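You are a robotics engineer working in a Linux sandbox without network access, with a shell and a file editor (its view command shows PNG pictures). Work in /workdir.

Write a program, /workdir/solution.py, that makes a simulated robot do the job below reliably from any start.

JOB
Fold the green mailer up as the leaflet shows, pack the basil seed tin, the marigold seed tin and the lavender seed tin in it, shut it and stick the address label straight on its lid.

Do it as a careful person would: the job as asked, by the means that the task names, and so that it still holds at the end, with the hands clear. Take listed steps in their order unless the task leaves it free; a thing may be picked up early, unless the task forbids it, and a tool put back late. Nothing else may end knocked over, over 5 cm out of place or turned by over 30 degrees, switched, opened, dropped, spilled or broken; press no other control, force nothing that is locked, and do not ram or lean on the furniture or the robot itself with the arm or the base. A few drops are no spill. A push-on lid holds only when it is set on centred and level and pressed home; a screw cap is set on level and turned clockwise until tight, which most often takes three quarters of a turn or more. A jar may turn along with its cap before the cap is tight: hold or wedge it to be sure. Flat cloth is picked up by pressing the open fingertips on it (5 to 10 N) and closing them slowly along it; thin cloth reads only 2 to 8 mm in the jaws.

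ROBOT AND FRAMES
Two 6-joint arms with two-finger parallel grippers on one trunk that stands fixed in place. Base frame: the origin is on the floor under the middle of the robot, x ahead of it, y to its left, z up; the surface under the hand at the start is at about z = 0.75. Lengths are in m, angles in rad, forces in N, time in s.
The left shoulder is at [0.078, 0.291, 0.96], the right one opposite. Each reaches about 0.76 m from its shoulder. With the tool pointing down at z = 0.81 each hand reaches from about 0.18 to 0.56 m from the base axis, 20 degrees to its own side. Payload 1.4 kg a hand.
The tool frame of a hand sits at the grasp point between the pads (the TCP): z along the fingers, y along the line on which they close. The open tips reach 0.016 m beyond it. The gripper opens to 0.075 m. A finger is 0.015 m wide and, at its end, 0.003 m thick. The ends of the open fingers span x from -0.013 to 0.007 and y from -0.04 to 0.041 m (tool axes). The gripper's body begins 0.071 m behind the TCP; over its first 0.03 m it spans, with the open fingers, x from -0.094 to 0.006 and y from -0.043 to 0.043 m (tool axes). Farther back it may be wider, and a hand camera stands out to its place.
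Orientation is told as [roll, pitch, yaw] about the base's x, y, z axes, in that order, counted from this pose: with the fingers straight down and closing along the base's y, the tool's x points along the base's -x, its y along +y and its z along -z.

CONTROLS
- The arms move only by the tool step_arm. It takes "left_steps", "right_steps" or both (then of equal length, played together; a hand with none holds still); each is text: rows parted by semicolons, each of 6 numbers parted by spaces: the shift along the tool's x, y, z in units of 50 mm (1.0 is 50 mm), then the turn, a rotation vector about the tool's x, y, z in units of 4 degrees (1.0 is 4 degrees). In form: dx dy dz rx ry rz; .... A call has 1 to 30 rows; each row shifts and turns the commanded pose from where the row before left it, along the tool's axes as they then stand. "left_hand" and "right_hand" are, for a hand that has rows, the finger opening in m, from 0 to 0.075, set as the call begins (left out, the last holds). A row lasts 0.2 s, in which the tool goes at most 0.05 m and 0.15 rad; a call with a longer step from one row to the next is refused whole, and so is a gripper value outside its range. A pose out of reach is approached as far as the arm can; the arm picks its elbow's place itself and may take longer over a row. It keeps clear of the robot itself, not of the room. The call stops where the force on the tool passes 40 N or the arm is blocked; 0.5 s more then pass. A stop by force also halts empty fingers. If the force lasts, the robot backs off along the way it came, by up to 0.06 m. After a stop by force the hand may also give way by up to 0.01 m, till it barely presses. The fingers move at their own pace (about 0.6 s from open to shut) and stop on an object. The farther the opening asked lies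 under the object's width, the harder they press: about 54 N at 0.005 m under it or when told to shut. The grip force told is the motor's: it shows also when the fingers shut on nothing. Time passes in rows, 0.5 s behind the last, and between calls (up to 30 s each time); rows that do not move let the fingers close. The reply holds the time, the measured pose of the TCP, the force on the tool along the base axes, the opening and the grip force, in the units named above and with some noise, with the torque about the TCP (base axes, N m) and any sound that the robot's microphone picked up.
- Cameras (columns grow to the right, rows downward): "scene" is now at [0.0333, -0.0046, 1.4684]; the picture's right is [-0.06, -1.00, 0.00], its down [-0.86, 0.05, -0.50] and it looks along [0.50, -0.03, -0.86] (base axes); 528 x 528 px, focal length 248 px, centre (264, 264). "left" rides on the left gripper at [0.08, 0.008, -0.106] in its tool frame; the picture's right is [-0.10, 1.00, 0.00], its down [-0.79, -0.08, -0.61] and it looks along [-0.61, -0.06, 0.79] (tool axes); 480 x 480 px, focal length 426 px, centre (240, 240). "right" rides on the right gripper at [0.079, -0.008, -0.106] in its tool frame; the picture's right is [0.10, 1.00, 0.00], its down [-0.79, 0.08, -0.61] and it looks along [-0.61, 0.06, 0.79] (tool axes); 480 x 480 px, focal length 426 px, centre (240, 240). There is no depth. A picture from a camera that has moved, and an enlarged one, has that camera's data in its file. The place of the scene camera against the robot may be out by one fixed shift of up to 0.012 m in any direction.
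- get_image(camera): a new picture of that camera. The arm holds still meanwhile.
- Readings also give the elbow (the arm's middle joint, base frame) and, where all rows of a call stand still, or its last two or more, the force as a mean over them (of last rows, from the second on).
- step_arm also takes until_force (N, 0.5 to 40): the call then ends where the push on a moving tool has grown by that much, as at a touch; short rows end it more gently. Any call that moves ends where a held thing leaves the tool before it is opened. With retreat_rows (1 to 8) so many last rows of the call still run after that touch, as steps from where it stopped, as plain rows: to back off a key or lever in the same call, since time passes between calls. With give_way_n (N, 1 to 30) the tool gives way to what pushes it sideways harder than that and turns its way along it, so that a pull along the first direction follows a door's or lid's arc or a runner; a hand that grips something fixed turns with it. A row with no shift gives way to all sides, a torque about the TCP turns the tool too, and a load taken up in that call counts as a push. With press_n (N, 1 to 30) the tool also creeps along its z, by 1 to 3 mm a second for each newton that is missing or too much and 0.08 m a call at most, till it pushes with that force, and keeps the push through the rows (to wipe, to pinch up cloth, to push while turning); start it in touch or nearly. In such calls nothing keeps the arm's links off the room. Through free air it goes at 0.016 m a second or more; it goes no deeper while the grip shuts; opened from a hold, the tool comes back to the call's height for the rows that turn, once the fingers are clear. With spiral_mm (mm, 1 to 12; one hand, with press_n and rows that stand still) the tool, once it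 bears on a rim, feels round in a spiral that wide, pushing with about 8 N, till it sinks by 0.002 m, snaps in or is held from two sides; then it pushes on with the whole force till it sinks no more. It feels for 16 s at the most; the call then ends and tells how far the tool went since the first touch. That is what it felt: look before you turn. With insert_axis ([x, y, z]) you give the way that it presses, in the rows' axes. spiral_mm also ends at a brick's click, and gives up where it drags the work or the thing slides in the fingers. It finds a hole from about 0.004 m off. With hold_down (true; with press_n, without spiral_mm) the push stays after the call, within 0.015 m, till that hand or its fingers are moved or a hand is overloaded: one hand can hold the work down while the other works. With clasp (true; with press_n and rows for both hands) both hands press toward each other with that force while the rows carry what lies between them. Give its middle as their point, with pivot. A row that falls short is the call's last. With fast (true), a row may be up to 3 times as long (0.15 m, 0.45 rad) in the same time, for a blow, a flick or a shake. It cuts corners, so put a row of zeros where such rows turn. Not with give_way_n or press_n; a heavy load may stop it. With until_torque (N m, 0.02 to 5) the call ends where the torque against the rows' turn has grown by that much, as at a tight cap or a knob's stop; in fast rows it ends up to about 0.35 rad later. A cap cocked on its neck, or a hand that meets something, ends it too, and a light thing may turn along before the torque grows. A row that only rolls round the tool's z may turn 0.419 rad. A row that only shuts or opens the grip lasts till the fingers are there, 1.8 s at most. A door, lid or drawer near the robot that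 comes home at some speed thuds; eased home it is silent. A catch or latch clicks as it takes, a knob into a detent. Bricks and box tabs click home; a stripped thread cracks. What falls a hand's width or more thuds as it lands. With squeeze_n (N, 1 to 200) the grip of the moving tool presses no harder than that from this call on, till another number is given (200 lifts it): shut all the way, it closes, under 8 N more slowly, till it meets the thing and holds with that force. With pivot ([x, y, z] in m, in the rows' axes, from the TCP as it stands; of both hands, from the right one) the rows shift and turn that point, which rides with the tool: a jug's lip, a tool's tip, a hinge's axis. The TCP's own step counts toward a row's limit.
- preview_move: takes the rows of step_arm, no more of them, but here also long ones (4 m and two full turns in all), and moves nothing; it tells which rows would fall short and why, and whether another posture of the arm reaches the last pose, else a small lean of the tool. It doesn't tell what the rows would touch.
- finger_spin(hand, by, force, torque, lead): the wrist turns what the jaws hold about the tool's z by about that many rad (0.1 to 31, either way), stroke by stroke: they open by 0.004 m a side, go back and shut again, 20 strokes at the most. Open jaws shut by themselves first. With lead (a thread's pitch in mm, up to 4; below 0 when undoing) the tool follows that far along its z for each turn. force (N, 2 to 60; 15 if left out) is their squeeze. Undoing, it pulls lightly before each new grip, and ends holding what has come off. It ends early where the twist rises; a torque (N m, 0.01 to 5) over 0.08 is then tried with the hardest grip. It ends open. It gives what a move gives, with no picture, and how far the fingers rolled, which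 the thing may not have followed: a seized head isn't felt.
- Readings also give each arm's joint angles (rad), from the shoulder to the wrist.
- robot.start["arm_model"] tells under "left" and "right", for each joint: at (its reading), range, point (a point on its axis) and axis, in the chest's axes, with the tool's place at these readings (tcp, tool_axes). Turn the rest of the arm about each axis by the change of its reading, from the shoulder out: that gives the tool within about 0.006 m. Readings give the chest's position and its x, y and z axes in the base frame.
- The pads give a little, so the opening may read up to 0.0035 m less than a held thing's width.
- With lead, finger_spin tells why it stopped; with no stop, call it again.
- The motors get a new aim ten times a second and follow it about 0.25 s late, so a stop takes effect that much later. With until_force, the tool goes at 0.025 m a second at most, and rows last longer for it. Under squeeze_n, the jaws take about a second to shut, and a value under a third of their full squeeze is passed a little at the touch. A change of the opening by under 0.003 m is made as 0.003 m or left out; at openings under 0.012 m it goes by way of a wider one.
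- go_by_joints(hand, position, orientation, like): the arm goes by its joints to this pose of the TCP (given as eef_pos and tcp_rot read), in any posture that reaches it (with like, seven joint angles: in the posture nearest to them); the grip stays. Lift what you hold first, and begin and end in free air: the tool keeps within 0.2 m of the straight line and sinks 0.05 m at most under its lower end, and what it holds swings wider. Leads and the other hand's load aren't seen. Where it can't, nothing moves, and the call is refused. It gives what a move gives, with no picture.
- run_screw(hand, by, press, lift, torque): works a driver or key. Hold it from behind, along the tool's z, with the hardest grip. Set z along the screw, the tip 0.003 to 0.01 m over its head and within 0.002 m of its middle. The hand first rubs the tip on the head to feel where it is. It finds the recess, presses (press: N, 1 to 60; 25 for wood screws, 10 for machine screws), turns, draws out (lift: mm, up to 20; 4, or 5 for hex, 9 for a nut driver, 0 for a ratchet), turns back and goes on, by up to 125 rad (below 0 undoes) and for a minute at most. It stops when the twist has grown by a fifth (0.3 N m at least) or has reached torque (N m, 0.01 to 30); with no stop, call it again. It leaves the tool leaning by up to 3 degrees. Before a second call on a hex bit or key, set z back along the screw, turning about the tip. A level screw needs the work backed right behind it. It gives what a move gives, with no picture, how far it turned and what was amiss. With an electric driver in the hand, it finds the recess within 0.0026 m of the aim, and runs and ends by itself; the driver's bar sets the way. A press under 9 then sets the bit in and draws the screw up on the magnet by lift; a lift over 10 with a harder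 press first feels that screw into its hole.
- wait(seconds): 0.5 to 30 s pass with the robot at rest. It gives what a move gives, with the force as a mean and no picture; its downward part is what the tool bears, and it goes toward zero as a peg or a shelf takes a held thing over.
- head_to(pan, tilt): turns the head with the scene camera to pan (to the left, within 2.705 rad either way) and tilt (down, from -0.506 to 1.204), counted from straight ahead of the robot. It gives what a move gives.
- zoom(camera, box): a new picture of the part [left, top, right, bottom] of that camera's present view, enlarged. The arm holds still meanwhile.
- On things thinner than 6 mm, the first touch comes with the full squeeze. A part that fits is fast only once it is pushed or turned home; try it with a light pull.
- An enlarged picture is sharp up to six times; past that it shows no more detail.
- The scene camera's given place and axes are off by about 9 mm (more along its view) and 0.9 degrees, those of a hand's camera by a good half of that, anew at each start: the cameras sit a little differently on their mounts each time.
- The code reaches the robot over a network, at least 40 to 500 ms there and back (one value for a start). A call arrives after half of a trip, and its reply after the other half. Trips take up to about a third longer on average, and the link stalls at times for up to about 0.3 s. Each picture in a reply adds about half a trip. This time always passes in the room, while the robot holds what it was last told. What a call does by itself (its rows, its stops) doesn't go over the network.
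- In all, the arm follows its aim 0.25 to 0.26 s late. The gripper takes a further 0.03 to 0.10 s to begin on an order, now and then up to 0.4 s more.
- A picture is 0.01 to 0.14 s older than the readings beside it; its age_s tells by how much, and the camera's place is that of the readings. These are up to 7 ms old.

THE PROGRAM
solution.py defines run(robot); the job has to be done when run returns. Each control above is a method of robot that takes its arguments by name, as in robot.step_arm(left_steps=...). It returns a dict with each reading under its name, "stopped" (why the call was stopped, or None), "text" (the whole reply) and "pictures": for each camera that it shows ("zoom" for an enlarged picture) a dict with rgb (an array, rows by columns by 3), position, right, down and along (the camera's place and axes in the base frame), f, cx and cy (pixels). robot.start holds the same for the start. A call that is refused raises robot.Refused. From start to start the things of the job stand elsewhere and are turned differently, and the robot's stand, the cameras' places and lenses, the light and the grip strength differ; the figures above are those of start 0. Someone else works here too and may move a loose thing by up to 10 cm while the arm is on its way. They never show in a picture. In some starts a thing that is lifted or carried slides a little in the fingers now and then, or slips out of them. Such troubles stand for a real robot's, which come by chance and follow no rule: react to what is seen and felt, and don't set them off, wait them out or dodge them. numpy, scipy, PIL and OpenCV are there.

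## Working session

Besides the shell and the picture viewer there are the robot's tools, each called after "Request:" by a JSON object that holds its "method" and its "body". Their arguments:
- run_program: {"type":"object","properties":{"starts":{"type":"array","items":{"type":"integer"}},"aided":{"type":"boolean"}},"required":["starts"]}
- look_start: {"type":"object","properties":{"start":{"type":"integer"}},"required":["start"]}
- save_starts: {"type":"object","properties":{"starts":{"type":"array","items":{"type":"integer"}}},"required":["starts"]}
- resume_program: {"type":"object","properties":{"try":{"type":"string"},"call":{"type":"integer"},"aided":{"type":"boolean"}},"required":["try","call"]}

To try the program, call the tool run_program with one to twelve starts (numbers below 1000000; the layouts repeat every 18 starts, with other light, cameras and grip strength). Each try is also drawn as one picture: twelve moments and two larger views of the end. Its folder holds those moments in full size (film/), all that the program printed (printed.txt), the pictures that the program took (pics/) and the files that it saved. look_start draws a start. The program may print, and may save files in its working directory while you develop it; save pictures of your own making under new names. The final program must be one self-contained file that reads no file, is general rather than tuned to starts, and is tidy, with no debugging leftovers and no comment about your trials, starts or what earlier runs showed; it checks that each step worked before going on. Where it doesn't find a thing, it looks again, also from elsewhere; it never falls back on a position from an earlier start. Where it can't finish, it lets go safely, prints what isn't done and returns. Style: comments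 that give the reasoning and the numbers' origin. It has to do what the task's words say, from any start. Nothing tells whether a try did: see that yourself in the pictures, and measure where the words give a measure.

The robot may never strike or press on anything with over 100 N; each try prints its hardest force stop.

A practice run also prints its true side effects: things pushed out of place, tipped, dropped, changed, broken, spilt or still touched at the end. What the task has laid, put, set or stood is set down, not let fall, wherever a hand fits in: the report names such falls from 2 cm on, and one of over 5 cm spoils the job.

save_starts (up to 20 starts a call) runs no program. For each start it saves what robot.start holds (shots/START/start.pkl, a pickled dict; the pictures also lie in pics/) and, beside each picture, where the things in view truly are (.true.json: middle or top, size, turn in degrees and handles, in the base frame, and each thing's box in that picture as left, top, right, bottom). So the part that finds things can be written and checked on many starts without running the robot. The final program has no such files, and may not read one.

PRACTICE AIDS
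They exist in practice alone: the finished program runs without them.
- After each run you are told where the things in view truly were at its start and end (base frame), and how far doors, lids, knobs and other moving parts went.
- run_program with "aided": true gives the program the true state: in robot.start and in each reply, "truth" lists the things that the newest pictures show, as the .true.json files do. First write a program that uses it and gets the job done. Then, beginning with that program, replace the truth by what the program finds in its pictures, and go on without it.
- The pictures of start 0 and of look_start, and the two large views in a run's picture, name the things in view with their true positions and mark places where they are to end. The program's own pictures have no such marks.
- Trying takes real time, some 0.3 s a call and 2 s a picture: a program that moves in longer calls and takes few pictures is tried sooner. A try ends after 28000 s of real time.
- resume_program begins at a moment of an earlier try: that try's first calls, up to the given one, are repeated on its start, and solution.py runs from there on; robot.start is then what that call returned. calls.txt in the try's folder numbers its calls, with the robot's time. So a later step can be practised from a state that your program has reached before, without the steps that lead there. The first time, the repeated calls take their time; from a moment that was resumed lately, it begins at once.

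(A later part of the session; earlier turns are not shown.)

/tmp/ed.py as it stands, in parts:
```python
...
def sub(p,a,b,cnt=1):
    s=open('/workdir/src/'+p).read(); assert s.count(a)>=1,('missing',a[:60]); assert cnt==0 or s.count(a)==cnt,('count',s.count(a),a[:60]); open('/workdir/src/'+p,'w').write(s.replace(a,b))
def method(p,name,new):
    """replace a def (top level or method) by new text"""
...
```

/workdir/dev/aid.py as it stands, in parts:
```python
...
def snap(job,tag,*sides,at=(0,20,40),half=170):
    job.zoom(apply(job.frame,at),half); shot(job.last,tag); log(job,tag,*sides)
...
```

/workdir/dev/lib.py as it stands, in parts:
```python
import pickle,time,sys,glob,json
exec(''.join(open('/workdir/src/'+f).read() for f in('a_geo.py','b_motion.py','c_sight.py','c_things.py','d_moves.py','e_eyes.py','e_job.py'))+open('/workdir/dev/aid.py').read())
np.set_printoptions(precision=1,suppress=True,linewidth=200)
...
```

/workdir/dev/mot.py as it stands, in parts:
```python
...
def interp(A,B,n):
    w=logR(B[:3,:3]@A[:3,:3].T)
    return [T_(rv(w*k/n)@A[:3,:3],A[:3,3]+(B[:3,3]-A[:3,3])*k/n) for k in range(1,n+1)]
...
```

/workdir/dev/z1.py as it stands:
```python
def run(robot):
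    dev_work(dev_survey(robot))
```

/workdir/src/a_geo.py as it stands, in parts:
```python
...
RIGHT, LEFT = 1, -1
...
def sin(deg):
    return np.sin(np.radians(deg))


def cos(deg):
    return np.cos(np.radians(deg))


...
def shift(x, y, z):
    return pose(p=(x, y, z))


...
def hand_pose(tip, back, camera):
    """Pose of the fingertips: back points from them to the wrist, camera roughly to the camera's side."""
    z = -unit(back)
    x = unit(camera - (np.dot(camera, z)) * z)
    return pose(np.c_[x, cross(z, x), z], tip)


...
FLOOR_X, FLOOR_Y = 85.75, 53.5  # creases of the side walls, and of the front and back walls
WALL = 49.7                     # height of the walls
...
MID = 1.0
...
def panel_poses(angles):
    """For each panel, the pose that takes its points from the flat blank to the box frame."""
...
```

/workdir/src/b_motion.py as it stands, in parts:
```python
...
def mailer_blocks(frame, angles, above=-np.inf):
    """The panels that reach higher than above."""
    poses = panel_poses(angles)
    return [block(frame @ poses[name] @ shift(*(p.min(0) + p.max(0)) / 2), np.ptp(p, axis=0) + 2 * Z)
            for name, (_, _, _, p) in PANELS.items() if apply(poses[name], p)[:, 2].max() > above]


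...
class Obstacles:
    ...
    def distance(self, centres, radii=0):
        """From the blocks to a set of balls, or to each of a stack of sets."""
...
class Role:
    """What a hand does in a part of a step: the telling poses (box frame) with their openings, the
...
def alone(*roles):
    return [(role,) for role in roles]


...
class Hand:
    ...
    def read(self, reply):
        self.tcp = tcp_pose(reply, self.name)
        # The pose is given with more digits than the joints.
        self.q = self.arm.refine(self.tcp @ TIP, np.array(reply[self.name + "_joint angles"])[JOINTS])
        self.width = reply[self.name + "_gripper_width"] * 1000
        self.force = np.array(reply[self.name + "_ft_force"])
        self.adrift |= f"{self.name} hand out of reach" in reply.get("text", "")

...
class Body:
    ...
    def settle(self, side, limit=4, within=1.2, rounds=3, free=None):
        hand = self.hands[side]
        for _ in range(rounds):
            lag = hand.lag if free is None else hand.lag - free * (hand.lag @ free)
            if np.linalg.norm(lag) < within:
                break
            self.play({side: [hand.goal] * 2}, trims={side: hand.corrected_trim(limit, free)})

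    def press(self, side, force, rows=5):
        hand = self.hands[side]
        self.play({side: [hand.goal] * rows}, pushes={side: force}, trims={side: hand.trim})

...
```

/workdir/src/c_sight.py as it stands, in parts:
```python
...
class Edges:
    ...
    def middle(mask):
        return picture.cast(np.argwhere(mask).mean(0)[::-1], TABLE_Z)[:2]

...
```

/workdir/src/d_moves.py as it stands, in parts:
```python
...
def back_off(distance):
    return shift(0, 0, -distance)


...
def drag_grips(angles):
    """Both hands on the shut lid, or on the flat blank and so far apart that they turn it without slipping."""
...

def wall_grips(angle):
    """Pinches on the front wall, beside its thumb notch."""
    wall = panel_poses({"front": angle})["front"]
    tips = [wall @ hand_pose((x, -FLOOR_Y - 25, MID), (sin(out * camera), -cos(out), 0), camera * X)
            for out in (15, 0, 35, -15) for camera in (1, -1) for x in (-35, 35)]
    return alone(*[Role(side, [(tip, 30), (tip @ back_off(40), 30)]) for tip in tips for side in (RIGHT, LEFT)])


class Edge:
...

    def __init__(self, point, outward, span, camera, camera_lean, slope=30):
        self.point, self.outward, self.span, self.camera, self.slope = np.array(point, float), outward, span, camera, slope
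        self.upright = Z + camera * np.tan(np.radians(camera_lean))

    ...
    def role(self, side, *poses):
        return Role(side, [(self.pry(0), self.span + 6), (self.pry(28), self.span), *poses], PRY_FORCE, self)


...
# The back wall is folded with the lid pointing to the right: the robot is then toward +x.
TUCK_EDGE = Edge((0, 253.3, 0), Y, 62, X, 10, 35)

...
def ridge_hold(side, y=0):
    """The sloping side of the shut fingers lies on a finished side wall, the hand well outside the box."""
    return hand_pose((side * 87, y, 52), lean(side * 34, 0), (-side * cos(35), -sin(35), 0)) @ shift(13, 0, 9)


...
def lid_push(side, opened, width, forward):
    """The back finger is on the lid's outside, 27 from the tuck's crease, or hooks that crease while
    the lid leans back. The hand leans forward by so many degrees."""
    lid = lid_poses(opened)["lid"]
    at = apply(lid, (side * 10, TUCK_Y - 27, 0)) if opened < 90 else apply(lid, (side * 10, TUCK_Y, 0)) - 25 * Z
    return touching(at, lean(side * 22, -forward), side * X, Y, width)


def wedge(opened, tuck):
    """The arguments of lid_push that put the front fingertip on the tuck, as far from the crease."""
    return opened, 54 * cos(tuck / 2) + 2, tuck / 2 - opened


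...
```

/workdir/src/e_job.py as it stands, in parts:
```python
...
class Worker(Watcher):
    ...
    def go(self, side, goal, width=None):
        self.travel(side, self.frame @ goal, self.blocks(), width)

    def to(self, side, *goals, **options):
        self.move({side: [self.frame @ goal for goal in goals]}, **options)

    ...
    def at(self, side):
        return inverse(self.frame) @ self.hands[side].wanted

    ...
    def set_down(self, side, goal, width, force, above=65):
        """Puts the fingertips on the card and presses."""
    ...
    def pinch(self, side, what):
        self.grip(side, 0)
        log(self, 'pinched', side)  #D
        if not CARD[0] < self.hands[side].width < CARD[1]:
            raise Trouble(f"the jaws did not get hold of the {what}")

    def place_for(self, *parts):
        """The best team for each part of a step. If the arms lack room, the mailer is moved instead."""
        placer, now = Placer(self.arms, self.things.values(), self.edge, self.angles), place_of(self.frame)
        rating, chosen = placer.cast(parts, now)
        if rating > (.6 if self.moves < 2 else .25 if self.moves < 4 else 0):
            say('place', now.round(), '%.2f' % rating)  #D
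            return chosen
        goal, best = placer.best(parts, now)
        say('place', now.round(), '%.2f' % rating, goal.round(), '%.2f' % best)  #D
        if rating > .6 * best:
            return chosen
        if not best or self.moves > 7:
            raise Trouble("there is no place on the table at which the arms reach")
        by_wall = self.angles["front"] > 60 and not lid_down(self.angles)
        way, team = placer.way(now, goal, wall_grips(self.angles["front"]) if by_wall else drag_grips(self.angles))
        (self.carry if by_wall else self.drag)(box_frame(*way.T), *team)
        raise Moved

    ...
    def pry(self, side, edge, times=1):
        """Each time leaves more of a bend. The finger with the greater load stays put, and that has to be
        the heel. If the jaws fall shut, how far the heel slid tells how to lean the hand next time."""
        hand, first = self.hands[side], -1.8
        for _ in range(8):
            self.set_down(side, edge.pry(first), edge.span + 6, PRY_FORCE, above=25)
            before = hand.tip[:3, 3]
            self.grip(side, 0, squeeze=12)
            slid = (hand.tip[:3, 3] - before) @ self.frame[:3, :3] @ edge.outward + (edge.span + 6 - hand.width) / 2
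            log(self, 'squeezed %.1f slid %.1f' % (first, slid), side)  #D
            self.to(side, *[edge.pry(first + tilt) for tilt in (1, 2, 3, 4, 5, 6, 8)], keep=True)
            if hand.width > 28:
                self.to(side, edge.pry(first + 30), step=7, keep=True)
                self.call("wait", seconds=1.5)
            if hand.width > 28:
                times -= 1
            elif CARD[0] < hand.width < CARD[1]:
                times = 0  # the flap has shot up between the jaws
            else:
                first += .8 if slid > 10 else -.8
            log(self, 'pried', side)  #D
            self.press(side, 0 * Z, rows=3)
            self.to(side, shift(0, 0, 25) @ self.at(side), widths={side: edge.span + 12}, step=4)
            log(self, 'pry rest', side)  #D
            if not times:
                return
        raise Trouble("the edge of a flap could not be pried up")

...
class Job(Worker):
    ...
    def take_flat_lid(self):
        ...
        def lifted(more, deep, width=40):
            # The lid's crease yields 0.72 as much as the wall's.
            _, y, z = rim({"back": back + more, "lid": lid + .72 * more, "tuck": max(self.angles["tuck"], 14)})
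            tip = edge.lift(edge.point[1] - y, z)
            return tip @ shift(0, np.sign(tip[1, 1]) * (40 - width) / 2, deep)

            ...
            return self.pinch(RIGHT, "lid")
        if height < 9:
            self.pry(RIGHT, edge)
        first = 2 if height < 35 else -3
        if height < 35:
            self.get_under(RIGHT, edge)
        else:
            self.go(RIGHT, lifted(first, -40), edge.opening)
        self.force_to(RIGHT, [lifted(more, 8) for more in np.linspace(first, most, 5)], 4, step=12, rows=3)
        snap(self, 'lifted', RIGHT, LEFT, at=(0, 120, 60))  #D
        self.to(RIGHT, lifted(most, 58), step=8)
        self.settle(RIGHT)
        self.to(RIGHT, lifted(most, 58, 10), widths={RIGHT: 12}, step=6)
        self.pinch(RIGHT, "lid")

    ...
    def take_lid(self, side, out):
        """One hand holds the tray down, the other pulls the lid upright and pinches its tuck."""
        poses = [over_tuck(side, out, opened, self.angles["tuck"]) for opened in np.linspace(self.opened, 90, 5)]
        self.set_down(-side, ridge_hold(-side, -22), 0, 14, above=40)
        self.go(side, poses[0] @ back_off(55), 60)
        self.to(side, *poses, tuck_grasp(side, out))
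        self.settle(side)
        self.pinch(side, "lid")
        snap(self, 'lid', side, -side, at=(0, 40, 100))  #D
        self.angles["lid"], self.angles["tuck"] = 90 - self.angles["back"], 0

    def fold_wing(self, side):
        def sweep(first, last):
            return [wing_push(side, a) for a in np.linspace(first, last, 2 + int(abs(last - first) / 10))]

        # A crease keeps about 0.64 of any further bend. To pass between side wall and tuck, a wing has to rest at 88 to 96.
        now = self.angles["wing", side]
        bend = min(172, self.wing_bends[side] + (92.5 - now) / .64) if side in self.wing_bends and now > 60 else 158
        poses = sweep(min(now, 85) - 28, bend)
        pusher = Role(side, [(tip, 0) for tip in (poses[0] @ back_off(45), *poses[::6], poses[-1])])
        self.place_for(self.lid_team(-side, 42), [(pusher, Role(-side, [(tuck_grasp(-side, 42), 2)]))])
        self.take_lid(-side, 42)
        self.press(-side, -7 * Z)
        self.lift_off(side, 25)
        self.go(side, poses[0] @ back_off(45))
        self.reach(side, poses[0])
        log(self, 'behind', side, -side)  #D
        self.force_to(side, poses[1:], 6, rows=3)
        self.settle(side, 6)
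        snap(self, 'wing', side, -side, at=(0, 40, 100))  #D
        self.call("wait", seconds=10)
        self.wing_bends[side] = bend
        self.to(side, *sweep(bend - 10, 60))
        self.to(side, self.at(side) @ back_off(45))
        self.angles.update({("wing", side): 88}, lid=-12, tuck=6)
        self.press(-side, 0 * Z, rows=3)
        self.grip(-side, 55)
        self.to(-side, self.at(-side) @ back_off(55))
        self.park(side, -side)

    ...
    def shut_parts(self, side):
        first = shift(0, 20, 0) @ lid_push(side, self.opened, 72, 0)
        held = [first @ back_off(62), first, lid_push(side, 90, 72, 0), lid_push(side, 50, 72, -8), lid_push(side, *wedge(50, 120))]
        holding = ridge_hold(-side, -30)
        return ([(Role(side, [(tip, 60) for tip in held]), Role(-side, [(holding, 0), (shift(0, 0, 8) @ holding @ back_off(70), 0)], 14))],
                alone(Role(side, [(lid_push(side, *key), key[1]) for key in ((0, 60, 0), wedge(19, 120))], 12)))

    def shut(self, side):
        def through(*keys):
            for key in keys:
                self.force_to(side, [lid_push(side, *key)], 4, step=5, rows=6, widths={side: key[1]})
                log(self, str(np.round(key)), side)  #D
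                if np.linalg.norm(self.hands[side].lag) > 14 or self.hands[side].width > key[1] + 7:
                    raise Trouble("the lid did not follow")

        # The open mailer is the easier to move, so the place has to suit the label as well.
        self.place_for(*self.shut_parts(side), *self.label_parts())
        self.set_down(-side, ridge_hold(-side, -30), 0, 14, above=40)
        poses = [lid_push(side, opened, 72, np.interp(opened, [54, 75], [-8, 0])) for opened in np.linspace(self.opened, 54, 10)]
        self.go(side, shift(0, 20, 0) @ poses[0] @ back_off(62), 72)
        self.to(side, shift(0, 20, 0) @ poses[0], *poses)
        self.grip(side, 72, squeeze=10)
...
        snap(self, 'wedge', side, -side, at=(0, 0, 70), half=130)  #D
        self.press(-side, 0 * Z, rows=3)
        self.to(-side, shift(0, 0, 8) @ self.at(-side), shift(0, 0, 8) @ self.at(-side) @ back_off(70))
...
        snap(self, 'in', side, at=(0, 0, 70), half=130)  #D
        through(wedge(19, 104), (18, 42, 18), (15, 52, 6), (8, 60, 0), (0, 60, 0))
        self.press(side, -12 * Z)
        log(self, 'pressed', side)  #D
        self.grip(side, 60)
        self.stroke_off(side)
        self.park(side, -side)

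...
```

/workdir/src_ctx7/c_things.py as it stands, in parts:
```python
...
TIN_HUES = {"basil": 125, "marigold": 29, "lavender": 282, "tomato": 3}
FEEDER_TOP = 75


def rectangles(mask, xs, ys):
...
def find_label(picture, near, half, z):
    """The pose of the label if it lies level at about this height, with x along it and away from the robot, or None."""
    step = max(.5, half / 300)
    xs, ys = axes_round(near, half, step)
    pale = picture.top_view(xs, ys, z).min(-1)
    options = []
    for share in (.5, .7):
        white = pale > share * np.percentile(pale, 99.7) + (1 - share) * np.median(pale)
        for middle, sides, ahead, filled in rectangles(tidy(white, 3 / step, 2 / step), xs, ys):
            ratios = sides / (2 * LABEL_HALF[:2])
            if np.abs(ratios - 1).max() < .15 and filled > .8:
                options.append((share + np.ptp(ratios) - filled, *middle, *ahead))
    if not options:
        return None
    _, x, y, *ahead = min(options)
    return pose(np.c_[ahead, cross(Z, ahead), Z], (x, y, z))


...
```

```bash
cd /workdir && cat > /tmp/e4.py <<'EOF'
exec(open('/workdir/dev/ed.py').read())
sub('c_things.py','''            if np.abs(ratios - 1).max() < .15 and filled > .8:''','''            if np.abs(ratios - 1).max() < .15 and filled > .8 and middle[0] < REACH_X:''')
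sub('c_things.py','FEEDER_TOP = 75\n','FEEDER_TOP = 75\nREACH_X = 720  # nothing that the job needs can lie farther ahead\n')
sub('e_job.py','''        self.press(-side, -7 * Z)
''','''        self.press(-side, -6 * Z)
        self.settle(-side, 6, within=2, free=Z)  # the lid tends to bow backward under this push
''')
sub('e_job.py','''        self.pinch(side, "lid")
        snap(self, 'lid\'''','''        self.pinch(side, "lid")
        self.settle(side, within=2)
        snap(self, 'lid\'''')
sub('e_job.py','lifted(more, 8) for more','lifted(more, 12) for more')
method('d_moves.py','wall_grips','''
def wall_grips(angles):
    """Pinches on the front wall, beside its thumb notch and clear of the lid."""
    wall, lid = panel_poses(angles)["front"], Obstacles(mailer_blocks(np.eye(4), angles, WALL + 8))
    tips = [wall @ hand_pose((x, -FLOOR_Y - 25, MID), (sin(out * camera), -cos(out), 0), camera * X)
            for out in (15, 0, 35, -15) for camera in (1, -1) for x in (-35, 35)]
    roles = [Role(side, [(tip, 30), (tip @ back_off(40), 30)]) for tip in tips for side in (RIGHT, LEFT)]
    return alone(*[role for role in roles if lid.distance(role.balls[:, :3], role.balls[:, 3]) > 8])
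''')
sub('e_job.py','''        way, team = placer.way(now, goal, wall_grips(self.angles["front"]) if by_wall else drag_grips(self.angles))
''','''        try:
            way, team = placer.way(now, goal, (wall_grips if by_wall else drag_grips)(self.angles))
        except Trouble:
            if chosen:
                return chosen
            raise
''')
sub('e_job.py','wedge(50, 120))]','wedge(50, 130))]')
sub('e_job.py','wedge(19, 120))]','wedge(19, 130))]')
sub('e_job.py','''        self.set_down(-side, ridge_hold(-side, -30), 0, 14, above=40)
        poses = [lid_push(side, opened, 72, np.interp(opened, [54, 75], [-8, 0])) for opened in np.linspace(self.opened, 54, 10)]
        self.go(side, shift(0, 20, 0) @ poses[0] @ back_off(62), 72)
''','''        # After a try that has missed, the lid rests lower, and the other hand would be in a wing's way.
        low = min(50, self.opened - 4)
        if low == 50:
            self.set_down(-side, ridge_hold(-side, -30), 0, 14, above=40)
        poses = [lid_push(side, opened, 72, np.interp(opened, [34, 54, 75], [12, -8, 0])) for opened in np.linspace(self.opened, low + 4, 10)]
        self.go(side, shift(0, 20, 0) @ poses[0] @ back_off(62), 72)
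''')
sub('e_job.py','''        through((53, 62, -10), (52, 52, -10), *[wedge(50, tuck) for tuck in (80, 96, 110, 120)])
''','''        # The card slides a little out of the jaws, which leaves the tuck up to 17 degrees short; it clears the front wall from 105 on.
        through((low + 3, 62, 40 - low), (low + 2, 52, 40 - low), *[wedge(low, tuck) for tuck in (80, 98, 115, 130)])
''')
sub('e_job.py','''        self.press(-side, 0 * Z, rows=3)
        self.to(-side, shift(0, 0, 8) @ self.at(-side), shift(0, 0, 8) @ self.at(-side) @ back_off(70))
        through(*[wedge(opened, 120) for opened in (42, 34, 26, 19)])
''','''        if low == 50:
            self.press(-side, 0 * Z, rows=3)
            self.to(-side, shift(0, 0, 8) @ self.at(-side), shift(0, 0, 8) @ self.at(-side) @ back_off(70))
        through(*[wedge(opened, 130) for opened in (42, 34, 26, 19) if opened < low])
''')
sub('e_job.py','through(wedge(19, 104), (18','through(wedge(19, 106), (18')
EOF
python3 /tmp/e4.py; grep -n 'def shut' -A40 src/e_job.py | sed -n 8,45p; for r in 109 111; do dev/seg.sh 084_start$r 'label'; done; grep -h 'confirm' runs/084*/log.txt; grep -h 'squeezed -\|^pried' runs/084*/log.txt | sed 's/ [RL] p=.*w=/ w=/; s/box.*//; s/  */ /g' | paste - - | cut -c1-110
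```

```text
546:    def shut(self, side):
547-        def through(*keys):
548-            for key in keys:
549-                self.force_to(side, [lid_push(side, *key)], 4, step=5, rows=6, widths={side: key[1]})
550-                log(self, str(np.round(key)), side)  #D
551-                if np.linalg.norm(self.hands[side].lag) > 14 or self.hands[side].width > key[1] + 7:
552-                    raise Trouble("the lid did not follow")
553-
554-        # The open mailer is the easier to move, so the place has to suit the label as well.
555-        self.place_for(*self.shut_parts(side), *self.label_parts())
556-        # After a try that has missed, the lid rests lower, and the other hand would be in a wing's way.
557-        low = min(50, self.opened - 4)
558-        if low == 50:
559-            self.set_down(-side, ridge_hold(-side, -30), 0, 14, above=40)
560-        poses = [lid_push(side, opened, 72, np.interp(opened, [34, 54, 75], [12, -8, 0])) for opened in np.linspace(self.opened, low + 4, 10)]
561-        self.go(side, shift(0, 20, 0) @ poses[0] @ back_off(62), 72)
562-        self.to(side, shift(0, 20, 0) @ poses[0], *poses)
563-        self.grip(side, 72, squeeze=10)
564-        # The card slides a little out of the jaws, which leaves the tuck up to 17 degrees short; it clears the front wall from 105 on.
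565-        through((low + 3, 62, 40 - low), (low + 2, 52, 40 - low), *[wedge(low, tuck) for tuck in (80, 98, 115, 130)])
566-        snap(self, 'wedge', side, -side, at=(0, 0, 70), half=130)  #D
567-        if low == 50:
568-            self.press(-side, 0 * Z, rows=3)
569-            self.to(-side, shift(0, 0, 8) @ self.at(-side), shift(0, 0, 8) @ self.at(-side) @ back_off(70))
570-        through(*[wedge(opened, 130) for opened in (42, 34, 26, 19) if opened < low])
571-        snap(self, 'in', side, at=(0, 0, 70), half=130)  #D
572-        through(wedge(19, 106), (18, 42, 18), (15, 52, 6), (8, 60, 0), (0, 60, 0))
573-        self.press(side, -12 * Z)
574-        log(self, 'pressed', side)  #D
575-        self.grip(side, 60)
576-        self.stroke_off(side)
577-        self.park(side, -side)
578-
579-    def stroke_off(self, side):
580-        """The tuck holds by friction alone. A finger that drags backward as it leaves lets the lid spring up, so it goes forward."""
581-        self.to(side, shift(0, -6, 1) @ self.at(side), step=1.3, pushes={side: 0 * Z})
582-        self.to(side, shift(0, -8, 50) @ self.at(side), step=8)
583-        self.angles.update(lid=90, tuck=90)
===== stick on the label
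way 1.00 (40, 1, 10)
place [439. 19. 21.] 1.00
way 1.00 (40, 1, 10)
 [m4 #3]
 label [380. -100. 75.] yaw -21 tilt 0 [0.824, 0.826]
confirm label [([2., -1., 0.])]
label pinched R p=[377 -125 87] lag=[-11 -7 -10] rot=3 F=[0 -2 2] w=0.3 |
 [m4 #4]
 label [360. -142. 161.] yaw -20 tilt 48 [0.876, 0.946]
 [m4 #5]
 [m4 #6]
above R p=[19 -8 153] lag=[1 2 7] rot=2 F=[0 -1 0] w=0.3 |
 label [17. 15. 127.] yaw 1 tilt 48 [0.843, 0.912]
 [m4 #7]
 [m4 #8]
close R p=[20 -6 124] lag=[0 -1 0] F=[0 2 0] w=0.3 |
 label [15. 17. 99.] yaw 1 tilt 47 [0.814, 0.883]
 [m4 #9]
 [m4 #10]
laid R p=[19 -30 64] lag=[1 -1 -1] F=[-1 0 1] w=0.3 |
 label [17. 4. 63.] yaw 1 tilt 1 [0.802, 0.824]
 [m4 #11]
 [m4 #12]
drawn R p=[31 -106 96] lag=[-4 5 5] F=[1 1 -1] w=14.3 |
 label [16. 0. 52.] yaw 1 tilt 1 [0.8, 0.803]
nearly shut 89.0 fault 0 tracker front=89 back=90 lid=70 tuck=106 Rfe=90 Rbe=90 Ro=90 Rt=90 Ri=90 Rw=85 Lfe=90 Lbe=90 Lo=90 Lt=90 Li=90 Lw=89
 [m5 #1]
seen [439. 20. 21.] front=89 back=90 lid=89 tuck=91 Rfe=90 Rbe=90 Ro=90 Rt=90 Ri=90 Rw=90 Lfe=90 Lbe=90 Lo=90 Lt=90 Li=90 Lw=90
look | front=89 back=92 lid=91 tuck=89 Rfe=90 Rbe=90 Ro=90 Rt=96 Ri=84 Rw=95 Lfe=90 Lbe=90 Lo=90 Lt=95 Li=84 Lw=90
===== press the label flat on the lid
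place [439. 20. 21.] 1.00
dab L p=[25 34 50] lag=[0 7 3] F=[0 -1 13] w=0.0 |
dab L p=[23 22 50] lag=[3 2 4] F=[1 1 15] w=0.0 |
dab L p=[23 5 49] lag=[2 3 4] F=[-1 -1 14] w=0.0 |
dab L p=[23 -11 49] lag=[3 4 5] F=[0 0 13] w=0.0 |
dab L p=[22 -27 48] lag=[3 3 5] F=[0 0 12] w=0.0 |
dab L p=[22 -44 48] lag=[3 4 6] F=[1 0 13] w=0.0 |
 [m5 #2]
 [m5 #3]
done R p=[389 -375 234] lag=[-3 1 -9] rot=2 F=[0 1 -1] w=14.3 |
 label [16. 0. 50.] yaw 1 tilt 2 [0.798, 0.802]
nearly shut 87.0 fault 0 tracker front=89 back=90 lid=70 tuck=105 Rfe=90 Rbe=90 Ro=90 Rt=90 Ri=90 Rw=85 Lfe=90 Lbe=90 Lo=90 Lt=90 Li=90 Lw=88
 [m5 #4]
seen [439. 20. 21.] front=89 back=90 lid=87 tuck=92 Rfe=90 Rbe=90 Ro=90 Rt=90 Ri=90 Rw=90 Lfe=90 Lbe=90 Lo=90 Lt=90 Li=90 Lw=90
look | front=89 back=91 lid=91 tuck=88 Rfe=90 Rbe=90 Ro=90 Rt=96 Ri=84 Rw=95 Lfe=90 Lbe=90 Lo=90 Lt=95 Li=84 Lw=90
===== stick on the label
way 1.00 (40, 1, 0)
place [444. -3. 22.] 0.91
way 1.00 (40, 1, 0)
 [m4 #1]
 label [419. -85. 75.] yaw -23 tilt 0 [0.824, 0.826]
confirm label [([3., -1., 0.])]
label pinched R p=[408 -110 86] lag=[-4 -3 -9] rot=2 F=[-1 -6 4] w=0.2 |
 [m4 #2]
 label [397. -127. 155.] yaw -23 tilt 48 [0.871, 0.94]
 [m4 #3]
 [m4 #4]
above R p=[18 -9 155] lag=[2 2 4] F=[0 -2 0] w=0.2 |
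 label [17. 15. 132.] yaw 0 tilt 47 [0.848, 0.915]
 [m4 #5]
 [m4 #6]
close R p=[20 -6 124] lag=[0 0 1] F=[1 0 -1] w=0.2 |
 label [19. 17. 98.] yaw 0 tilt 47 [0.814, 0.883]
 [m4 #7]
 [m4 #8]
laid R p=[21 -30 63] lag=[0 -1 1] F=[0 0 2] w=0.2 |
 label [20. 4. 62.] yaw 1 tilt 1 [0.802, 0.823]
 [m4 #9]
 [m4 #10]
drawn R p=[21 -101 98] lag=[-1 0 3] F=[0 2 -1] w=14.2 | back=92
 label [19. -0. 51.] yaw 0 tilt 2 [0.799, 0.803]
nearly shut 90 fault 0 tracker front=89 back=90 lid=83 tuck=113 Rfe=90 Rbe=90 Ro=90 Rt=90 Ri=90 Rw=73 Lfe=90 Lbe=90 Lo=90 Lt=90 Li=90 Lw=91
 [m4 #11]
seen [443. -4. 22.] front=89 back=90 lid=90 tuck=90 Rfe=90 Rbe=90 Ro=90 Rt=90 Ri=90 Rw=90 Lfe=90 Lbe=90 Lo=90 Lt=90 Li=90 Lw=90
look | front=89 back=92 lid=91 tuck=89 Rfe=90 Rbe=90 Ro=90 Rt=95 Ri=84 Rw=97 Lfe=90 Lbe=90 Lo=90 Lt=96 Li=84 Lw=92
===== press the label flat on the lid
place [443. -4. 22.] 1.00
dab L p=[22 32 47] lag=[3 8 6] rot=2 F=[1 0 18] w=0.0 |
dab L p=[16 23 47] lag=[9 1 6] rot=3 F=[-1 1 17] w=0.0 |
dab L p=[18 4 46] lag=[7 4 7] rot=3 F=[0 1 17] w=0.0 |
dab L p=[18 -13 46] lag=[7 6 8] rot=2 F=[0 1 18] w=0.0 |
dab L p=[17 -28 46] lag=[8 5 8] rot=3 F=[0 1 15] w=0.0 |
dab L p=[16 -45 45] lag=[9 5 8] rot=3 F=[-1 1 15] w=0.0 |
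 [m4 #12]
 [m5 #1]
done R p=[349 -374 222] lag=[-2 0 1] F=[0 1 0] w=14.2 |
 label [19. -0. 50.] yaw 0 tilt 2 [0.798, 0.802]
nearly shut 90 fault 0 tracker front=89 back=90 lid=92 tuck=113 Rfe=90 Rbe=90 Ro=90 Rt=90 Ri=90 Rw=87 Lfe=90 Lbe=90 Lo=90 Lt=90 Li=90 Lw=94
 [m5 #2]
seen [444. -6. 22.] front=89 back=90 lid=90 tuck=90 Rfe=90 Rbe=90 Ro=90 Rt=90 Ri=90 Rw=90 Lfe=90 Lbe=90 Lo=90 Lt=90 Li=90 Lw=90
look | front=89 back=91 lid=91 tuck=88 Rfe=90 Rbe=90 Ro=90 Rt=95 Ri=84 Rw=97 Lfe=90 Lbe=90 Lo=90 Lt=96 Li=84 Lw=92
confirm basil tin [array([2., 1., 0.])]
confirm marigold tin [array([1., 0., 0.])]
confirm lavender tin [array([0., 1., 0.])]
confirm label [array([ 2., -1.,  0.])]
confirm basil tin [array([1., 0., 0.])]
confirm marigold tin [array([0., 1., 0.])]
confirm lavender tin [array([-2.,  2.,  0.])]
confirm label [array([ 3., -1.,  0.])]
confirm basil tin [array([2., 0., 0.])]
confirm marigold tin [array([2., 0., 0.])]
confirm lavender tin [array([2., 2., 0.])]
squeezed -1.8 slid 9.1 w=49.6 | | 	pried w=46.2 | front=30 | 
squeezed -1.8 slid 11.5 w=48.7 | | 	pried w=46.8 | front=43 | 
squeezed -1.8 slid 7.0 w=55.8 | | 	pried w=0.0 | tuck=4 | 
squeezed -2.6 slid 10.1 w=50.8 | | 	pried w=41.5 | tuck=35 | 
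squeezed -1.8 slid 6.9 w=53.6 | | 	pried w=50.5 | Rfe=92 Rt=3 Ri=29 | 
squeezed -1.8 slid 4.7 w=55.5 | | 	pried w=50.8 | Lt=5 Li=27 | 
squeezed -1.8 slid 7.8 w=51.4 | | 	pried w=0.0 | front=6 | 
squeezed -2.6 slid 9.0 w=50.9 | | 	pried w=45.7 | front=37 | 
squeezed -2.6 slid 11.3 w=46.6 | | 	pried w=45.5 | front=47 | 
squeezed -1.8 slid 6.7 w=52.9 | | 	pried w=0.0 | | 
squeezed -2.6 slid 6.4 w=54.3 | | 	pried w=0.0 | tuck=3 | 
squeezed -3.4 slid 19.0 w=42.6 | | 	pried w=41.8 | tuck=31 | 
squeezed -1.8 slid 4.4 w=55.2 | | 	pried w=50.2 | Rfe=92 Rt=3 Ri=29 | 
squeezed -1.8 slid 10.1 w=49.1 | | 	pried w=48.3 | Li=31 | 
squeezed -1.8 slid 0.3 w=60.9 | | 	pried w=46.2 | front=33 | 
squeezed -1.8 slid 1.2 w=58.8 | | 	pried w=44.9 | front=48 | 
squeezed -1.8 slid 6.0 w=53.8 | | 	pried w=50.8 | front=33 | 
squeezed -1.8 slid 8.4 w=50.4 | | 	pried w=45.4 | front=44 | 
squeezed -1.8 slid 3.9 w=59.3 | | 	pried w=0.0 | | 
squeezed -2.6 slid 1.9 w=63.8 | | 	pried w=40.7 | tuck=31 | 
squeezed -1.8 slid 3.4 w=56.2 | | 	pried w=50.2 | Rfe=92 Rt=2 Ri=29 | 
squeezed -1.8 slid 5.5 w=52.0 | | 	pried w=47.9 | Li=29 | 
```

```bash
cd /workdir && cat > /tmp/e5.py <<'EOF'
exec(open('/workdir/dev/ed.py').read())
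sub('d_moves.py','camera, camera_lean, slope=30):\n        self.point, self.outward, self.span, self.camera, self.slope = np.array(point, float), outward, span, camera, slope\n        self.upright = Z + camera * np.tan(np.radians(camera_lean))','camera, camera_lean, slope=30, first_tilt=-1.8):\n        self.point, self.outward, self.span, self.camera, self.slope = np.array(point, float), outward, span, camera, slope\n        self.upright, self.first_tilt = Z + camera * np.tan(np.radians(camera_lean)), first_tilt')
sub('d_moves.py','Y, 62, X, 10, 35)','Y, 62, X, 10, 35, -2.6)')
sub('e_job.py','hand, first = self.hands[side], -1.8','hand, first = self.hands[side], edge.first_tilt')
EOF
python3 /tmp/e5.py; export OMP_NUM_THREADS=1; (python3 dev/mock.py 13 > /tmp/m1.txt 2>&1 &) ; python3 dev/mock.py 8 2>&1; sleep 20; cat /tmp/m1.txt; dev/mk.sh dev/z1.py
```

```text
8 1397s cpu 44s  D[484 -2 16] frwa frwa C[485 -2 -104] bawa bawa C[527 8 -46] rifrea rifrea C[522 14 -50] ribaea ribaea C[466 -92 -24] lefrea lefrea C[438 -86 0] lebaea lebaea crriinwa rorisiwa C[437 -88 -14] crleinwa crleinwa rolesiwa C[424 -86 -6] lewi lewi C[433 -24 0] riwi riwi C[405 -28 -22] tu tu pabati pamati palati C[447 8 24] shli shli stla prlaflli
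13 1406s cpu 53s  D[367 -156 36] frwa frwa C[428 -88 -86] bawa bawa C[451 -140 -4] rifrea rifrea C[447 -140 -14] ribaea ribaea C[442 -252 -2] lefrea lefrea C[405 -252 6] lebaea lebaea C[404 -188 6] crriinwa crriinwa rorisiwa C[353 -162 -24] crleinwa crleinwa rolesiwa C[353 -162 -14] lewi lewi C[344 -88 -12] riwi riwi tu pabati pamati palati C[414 -38 24] shli shli stla prlaflli
```

Request:
{"method": "run_program", "body": {"starts": [134,140,130,143], "aided": true}}

```text
start 134: the program ran to its end; ended at 2661 s after 1346 calls; force stops 1, the hardest at 40 N; side effects: none; picture: runs/085_start134/film.png
truly, at the start (base frame, m): green mailer middle [0.47, -0.003, 0.751], turned -73.0 degrees; basil seed tin middle [0.507, 0.368, 0.782], turned -82.0 degrees; green mailer inside top [0.474, -0.002, 0.752], turned -73.0 degrees; marigold seed tin middle [0.517, 0.293, 0.782], turned -82.0 degrees; lavender seed tin middle [0.582, 0.378, 0.782], turned -82.0 degrees; address label middle [0.574, -0.32, 0.825], turned -90.0 degrees; green mailer front wall middle [0.396, -0.026, 0.751], turned to 0.0 degrees (shut 90.0, open 0.0); green mailer right front ear middle [0.429, -0.128, 0.751], turned to -0.0 degrees (shut 90.0, open 0.0); green mailer left front ear middle [0.365, 0.076, 0.751], turned to -0.0 degrees (shut 90.0, open 0.0); green mailer right outer wall middle [0.504, -0.109, 0.751], turned to -0.0 degrees (shut 90.0, open 0.0); green mailer left outer wall middle [0.437, 0.103, 0.751], turned to -0.0 degrees (shut 90.0, open 0.0); green mailer right wall top middle [0.512, -0.135, 0.751], turned to 0.0 degrees (shut 90.0, open 0.0); green mailer left wall top middle [0.429, 0.129, 0.751], turned to 0.0 degrees (shut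 90.0, open 0.0); green mailer right inner wall middle [0.52, -0.161, 0.751], turned to 0.0 degrees (shut 90.0, open 0.0); green mailer left inner wall middle [0.421, 0.155, 0.751], turned to 0.0 degrees (shut 90.0, open 0.0); green mailer back wall middle [0.545, 0.02, 0.751], turned to -0.0 degrees (shut 90.0, open 0.0)
truly, at the end (base frame, m): green mailer middle [0.441, -0.013, 0.751], turned -66.0 degrees; basil seed tin middle [0.459, -0.005, 0.76], turned -68.0 degrees; marigold seed tin middle [0.452, -0.053, 0.76], turned -147.0 degrees; lavender seed tin middle [0.419, 0.025, 0.76], turned -137.0 degrees; address label middle [0.448, -0.034, 0.8], turned -66.0 degrees; seed tin tray middle [0.549, 0.336, 0.765], turned -82.0 degrees
truly, parts that move: green mailer front wall turns from 90 (shut) to 0 (open) degrees: 0 at the start, 0 to 146.1 on the way, 89.3 at the end; green mailer right front ear turns from 90 (shut) to 0 (open) degrees: -0 at the start, -19.8 to 151.9 on the way, 89.5 at the end; green mailer left front ear turns from 90 (shut) to 0 (open) degrees: -0 at the start, -19.8 to 149 on the way, 89.5 at the end; green mailer right outer wall turns from 90 (shut) to 0 (open) degrees: -0 at the start, -0.1 to 90.7 on the way, 89.5 at the end; green mailer left outer wall turns from 90 (shut) to 0 (open) degrees: -0 at the start, -0.2 to 90.6 on the way, 89.5 at the end; green mailer right wall top turns from 90 (shut) to 0 (open) degrees: 0 at the start, -1.2 to 96 on the way, 95.4 at the end; green mailer left wall top turns from 90 (shut) to 0 (open) degrees: 0 at the start, -1 to 96.1 on the way, 95.2 at the end; green mailer right inner wall turns from 90 (shut) to 0 (open) degrees: 0 at the start, -0.5 to 151.2 on the way, 84.4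 at the end
While trying to crease the right inner wall: a move was stopped: stopped in row 5 (right hand): the force on the tool passed its limit at 40 N (the readings are from after the stop); the commanded pose is now the measured one

start 140: the program ran to its end; ended at 2666 s after 1251 calls; force stops 0; side effects: none; picture: runs/085_start140/film.png
truly, at the start (base frame, m): green mailer middle [0.353, -0.132, 0.751], turned -80.0 degrees; basil seed tin middle [0.35, 0.236, 0.782], turned -88.0 degrees; green mailer inside top [0.357, -0.131, 0.752], turned -80.0 degrees; marigold seed tin middle [0.352, 0.16, 0.782], turned -88.0 degrees; lavender seed tin middle [0.425, 0.238, 0.782], turned -88.0 degrees; address label middle [0.424, -0.47, 0.825], turned -90.0 degrees; tomato seed tin middle [0.428, 0.163, 0.782], turned -88.0 degrees; green mailer left inner wall middle [0.323, 0.031, 0.751], turned to 0.0 degrees (shut 90.0, open 0.0); seed tin tray middle [0.389, 0.199, 0.765], turned -88.0 degrees; green mailer left wall top middle [0.328, 0.004, 0.751], turned to 0.0 degrees (shut 90.0, open 0.0); green mailer left outer wall middle [0.333, -0.023, 0.751], turned to -0.0 degrees (shut 90.0, open 0.0); green mailer left back ear middle [0.409, -0.013, 0.751], turned to 0.0 degrees (shut 90.0, open 0.0); green mailer left front ear middle [0.258, -0.041, 0.751], turned to -0.0 degrees (shut 90.0, open 0.0); green mailer front wall middle [0.276, -0.146, 0.751], turned to 0.0 degrees (shut 90.0, open 0.0); green mailer right front ear middle [0.296, -0.251, 0.751], turned to -0.0 degrees (shut 90.0, open 0.0); green mailer left lid wing middle [0.491, -0.009, 0.751], turned to 0.0 degrees (shut 90.0, open 0.0)
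truly, at the end (base frame, m): green mailer middle [0.436, -0.017, 0.751], turned -68.0 degrees; basil seed tin middle [0.454, -0.008, 0.761], turned -23.0 degrees; green mailer inside top [0.44, -0.015, 0.752], turned -68.0 degrees; marigold seed tin middle [0.442, -0.055, 0.761], turned -128.0 degrees; lavender seed tin middle [0.415, 0.025, 0.761], turned -126.0 degrees; address label middle [0.424, -0.47, 0.825], turned -90.0 degrees; label feeder middle [0.46, -0.47, 0.787], turned -90.0 degrees; seed tin tray middle [0.389, 0.199, 0.765], turned -88.0 degrees; tomato seed tin middle [0.428, 0.163, 0.782], turned -88.0 degrees; label roll middle [0.575, 0.35, 0.772], turned 180.0 degrees; laminating pouch middle [0.575, 0.52, 0.751], turned -92.0 degrees; calculator zero key middle [0.516, -0.694, 0.766], slid to -0.0 (shut 0.0, open 0.002); calculator point key middle [0.516, -0.718, 0.766], slid to -0.0 (shut 0.0, open 0.002); calculator one key middle [0.537, -0.694, 0.766], slid to -0.0 (shut 0.0, open 0.002)
truly, parts that move: green mailer left inner wall turns from 90 (shut) to 0 (open) degrees: 0 at the start, 0 to 148.1 on the way, 85.6 at the end; green mailer left wall top turns from 90 (shut) to 0 (open) degrees: 0 at the start, -0.7 to 94.8 on the way, 93.8 at the end; green mailer left outer wall turns from 90 (shut) to 0 (open) degrees: -0 at the start, -0.1 to 90.7 on the way, 89.5 at the end; green mailer left back ear turns from 90 (shut) to 0 (open) degrees: 0 at the start, -21.1 to 157.3 on the way, 89.5 at the end; green mailer left front ear turns from 90 (shut) to 0 (open) degrees: -0 at the start, -27.7 to 151 on the way, 89.5 at the end; green mailer front wall turns from 90 (shut) to 0 (open) degrees: 0 at the start, 0 to 149.3 on the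 way, 89.6 at the end; green mailer right front ear turns from 90 (shut) to 0 (open) degrees: -0 at the start, -27.7 to 152.8 on the way, 89.5 at the end; green mailer left lid wing turns from 90 (shut) to 0 (open) degrees: 0 at the start, 0 to 155.5 on the way, 91.2 at the end
While trying to shut the lid: the lid did not follow
While trying to shut the lid: the lid did not follow
While trying to shut the lid: the lid did not follow
While trying to shut the lid: the lid did not follow
While trying to shut the lid: the lid did not follow
While trying to shut the lid: the lid did not follow
GAVE UP could not shut the lid

start 130: the program ran to its end; ended at 2610 s after 1297 calls; force stops 3, the hardest at 40 N; side effects: none; picture: runs/085_start130/film.png
truly, at the start (base frame, m): green mailer middle [0.336, -0.229, 0.751], turned -111.0 degrees; basil seed tin middle [0.356, 0.179, 0.782], turned -90.0 degrees; green mailer inside top [0.339, -0.23, 0.752], turned -111.0 degrees; marigold seed tin middle [0.356, 0.103, 0.782], turned -90.0 degrees; lavender seed tin middle [0.432, 0.18, 0.782], turned -90.0 degrees; address label middle [0.424, -0.52, 0.825], turned -90.0 degrees; green mailer right outer wall middle [0.296, -0.332, 0.751], turned to -0.0 degrees (shut 90.0, open 0.0); green mailer front wall middle [0.263, -0.201, 0.751], turned to 0.0 degrees (shut 90.0, open 0.0); green mailer right front ear middle [0.226, -0.3, 0.751], turned to -0.0 degrees (shut 90.0, open 0.0); green mailer right wall top middle [0.286, -0.358, 0.751], turned to 0.0 degrees (shut 90.0, open 0.0); green mailer back wall middle [0.409, -0.257, 0.751], turned to -0.0 degrees (shut 90.0, open 0.0); green mailer right inner wall middle [0.276, -0.383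, 0.751], turned to 0.0 degrees (shut 90.0, open 0.0); green mailer right back ear middle [0.369, -0.356, 0.751], turned to 0.0 degrees (shut 90.0, open 0.0); seed tin tray middle [0.394, 0.142, 0.765], turned -90.0 degrees; tomato seed tin middle [0.432, 0.104, 0.782], turned -90.0 degrees; green mailer left front ear middle [0.302, -0.102, 0.751], turned to -0.0 degrees (shut 90.0, open 0.0)
truly, at the end (base frame, m): green mailer middle [0.478, -0.034, 0.751], turned -67.0 degrees; basil seed tin middle [0.489, -0.024, 0.76], turned -43.0 degrees; marigold seed tin middle [0.488, -0.072, 0.76], turned -121.0 degrees; lavender seed tin middle [0.452, 0.007, 0.76], turned -117.0 degrees; address label middle [0.424, -0.52, 0.825], turned -90.0 degrees; label feeder middle [0.46, -0.52, 0.787], turned -90.0 degrees; laminating pouch middle [0.575, 0.47, 0.751], turned -92.0 degrees; seed tin tray middle [0.395, 0.146, 0.765], turned -87.0 degrees
truly, parts that move: green mailer right outer wall turns from 90 (shut) to 0 (open) degrees: -0 at the start, -0.1 to 90.8 on the way, 89.5 at the end; green mailer front wall turns from 90 (shut) to 0 (open) degrees: 0 at the start, 0 to 143.1 on the way, 90.8 at the end; green mailer right front ear turns from 90 (shut) to 0 (open) degrees: -0 at the start, -11.2 to 149.4 on the way, 89.5 at the end; green mailer right wall top turns from 90 (shut) to 0 (open) degrees: 0 at the start, -1.2 to 96 on the way, 95.3 at the end; green mailer back wall turns from 90 (shut) to 0 (open) degrees: -0 at the start, -0 to 145 on the way, 91 at the end; green mailer right inner wall turns from 90 (shut) to 0 (open) degrees: 0 at the start, -0.1 to 146.6 on the way, 84.5 at the end; green mailer right back ear turns from 90 (shut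) to 0 (open) degrees: 0 at the start, -15.2 to 152.3 on the way, 89.5 at the end; green mailer left front ear turns from 90 (shut) to 0 (open) degrees: -0 at the start, -11.2 to 149.8 on the way, 89.5 at the end
While trying to fold up the front wall: a move was stopped: stopped in row 11 (right hand): the force on the tool passed its limit at 40 N (the readings are from after the stop); the commanded pose is now the measured one
While trying to fold up the front wall: a move was stopped: stopped in row 7 (right hand): the force on the tool passed its limit at 40 N (the readings are from after the stop); the commanded pose is now the measured one
While trying to fold up the front wall: a move was stopped: stopped in row 1 (right hand): the force on the tool passed its limit at 40 N (the readings are from after the stop); the commanded pose is now the measured one
While trying to shut the lid: the mailer can't be moved from where it lies
While trying to shut the lid: the mailer can't be moved from where it lies
While trying to shut the lid: the mailer can't be moved from where it lies
GAVE UP could not shut the lid

start 143: the program ran to its end; ended at 2362 s after 1234 calls; force stops 1, the hardest at 111 N; side effects: none; picture: runs/085_start143/film.png
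truly, at the start (base frame, m): green mailer middle [0.482, -0.14, 0.751], turned -115.0 degrees; basil seed tin middle [0.507, 0.204, 0.782], turned -86.0 degrees; green mailer inside top [0.486, -0.142, 0.752], turned -115.0 degrees; marigold seed tin middle [0.512, 0.128, 0.782], turned -86.0 degrees; lavender seed tin middle [0.583, 0.21, 0.782], turned -86.0 degrees; address label middle [0.574, -0.47, 0.825], turned -90.0 degrees; green mailer right front ear middle [0.367, -0.204, 0.751], turned to -0.0 degrees (shut 90.0, open 0.0); green mailer front wall middle [0.412, -0.107, 0.751], turned to 0.0 degrees (shut 90.0, open 0.0); green mailer right outer wall middle [0.435, -0.241, 0.751], turned to -0.0 degrees (shut 90.0, open 0.0); green mailer right wall top middle [0.423, -0.265, 0.751], turned to 0.0 degrees (shut 90.0, open 0.0); green mailer right inner wall middle [0.412, -0.29, 0.751], turned to 0.0 degrees (shut 90.0, open 0.0); green mailer left front ear middle [0.459, -0.011, 0.751], turned to -0.0 degrees (shut 90.0, open 0.0); green mailer right back ear middle [0.506, -0.27, 0.751], turned to 0.0 degrees (shut 90.0, open 0.0); green mailer back wall middle [0.553, -0.174, 0.751], turned to -0.0 degrees (shut 90.0, open 0.0); green mailer left outer wall middle [0.53, -0.04, 0.751], turned to -0.0 degrees (shut 90.0, open 0.0); green mailer left wall top middle [0.542, -0.015, 0.751], turned to 0.0 degrees (shut 90.0, open 0.0)
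truly, at the end (base frame, m): green mailer middle [0.484, -0.049, 0.751], turned -125.0 degrees; basil seed tin middle [0.507, 0.204, 0.782], turned -86.0 degrees; green mailer inside top [0.487, -0.051, 0.752], turned -125.0 degrees; marigold seed tin middle [0.512, 0.128, 0.782], turned -86.0 degrees; lavender seed tin middle [0.583, 0.21, 0.782], turned -86.0 degrees; address label middle [0.574, -0.47, 0.825], turned -90.0 degrees; label feeder middle [0.61, -0.47, 0.787], turned -90.0 degrees
truly, parts that move: green mailer right front ear turns from 90 (shut) to 0 (open) degrees: -0 at the start, -22 to 152.7 on the way, 89.5 at the end; green mailer front wall turns from 90 (shut) to 0 (open) degrees: 0 at the start, 0 to 146.9 on the way, 89.7 at the end; green mailer right outer wall turns from 90 (shut) to 0 (open) degrees: -0 at the start, -0.1 to 90.6 on the way, 89.5 at the end; green mailer right wall top turns from 90 (shut) to 0 (open) degrees: 0 at the start, -0.7 to 95.8 on the way, 95.2 at the end; green mailer right inner wall turns from 90 (shut) to 0 (open) degrees: 0 at the start, -0.1 to 149.9 on the way, 84.7 at the end; green mailer left front ear turns from 90 (shut) to 0 (open) degrees: -0 at the start, -22 to 150.2 on the way, 89.5 at the end; green mailer right back ear turns from 90 (shut) to 0 (open) degrees: 0 at the start, -9.7 to 156.5 on the way, 89.5 at the end; green mailer back wall turns from 90 (shut) to 0 (open) degrees: -0 at the start, -0 to 142.4 on the way, 90.3 at the end
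While trying to fold in the right wing: the mailer can't be moved from where it lies
While trying to fold in the right wing: the mailer can't be moved from where it lies
While trying to fold in the tuck: the mailer can't be moved from where it lies
While trying to fold in the tuck: the mailer can't be moved from where it lies
While trying to fold in the tuck: the mailer can't be moved from where it lies
While trying to fold in the tuck: the mailer can't be moved from where it lies
While trying to fold in the tuck: the mailer can't be moved from where it lies
While trying to fold in the tuck: the mailer can't be moved from where it lies
GAVE UP could not fold in the tuck
```

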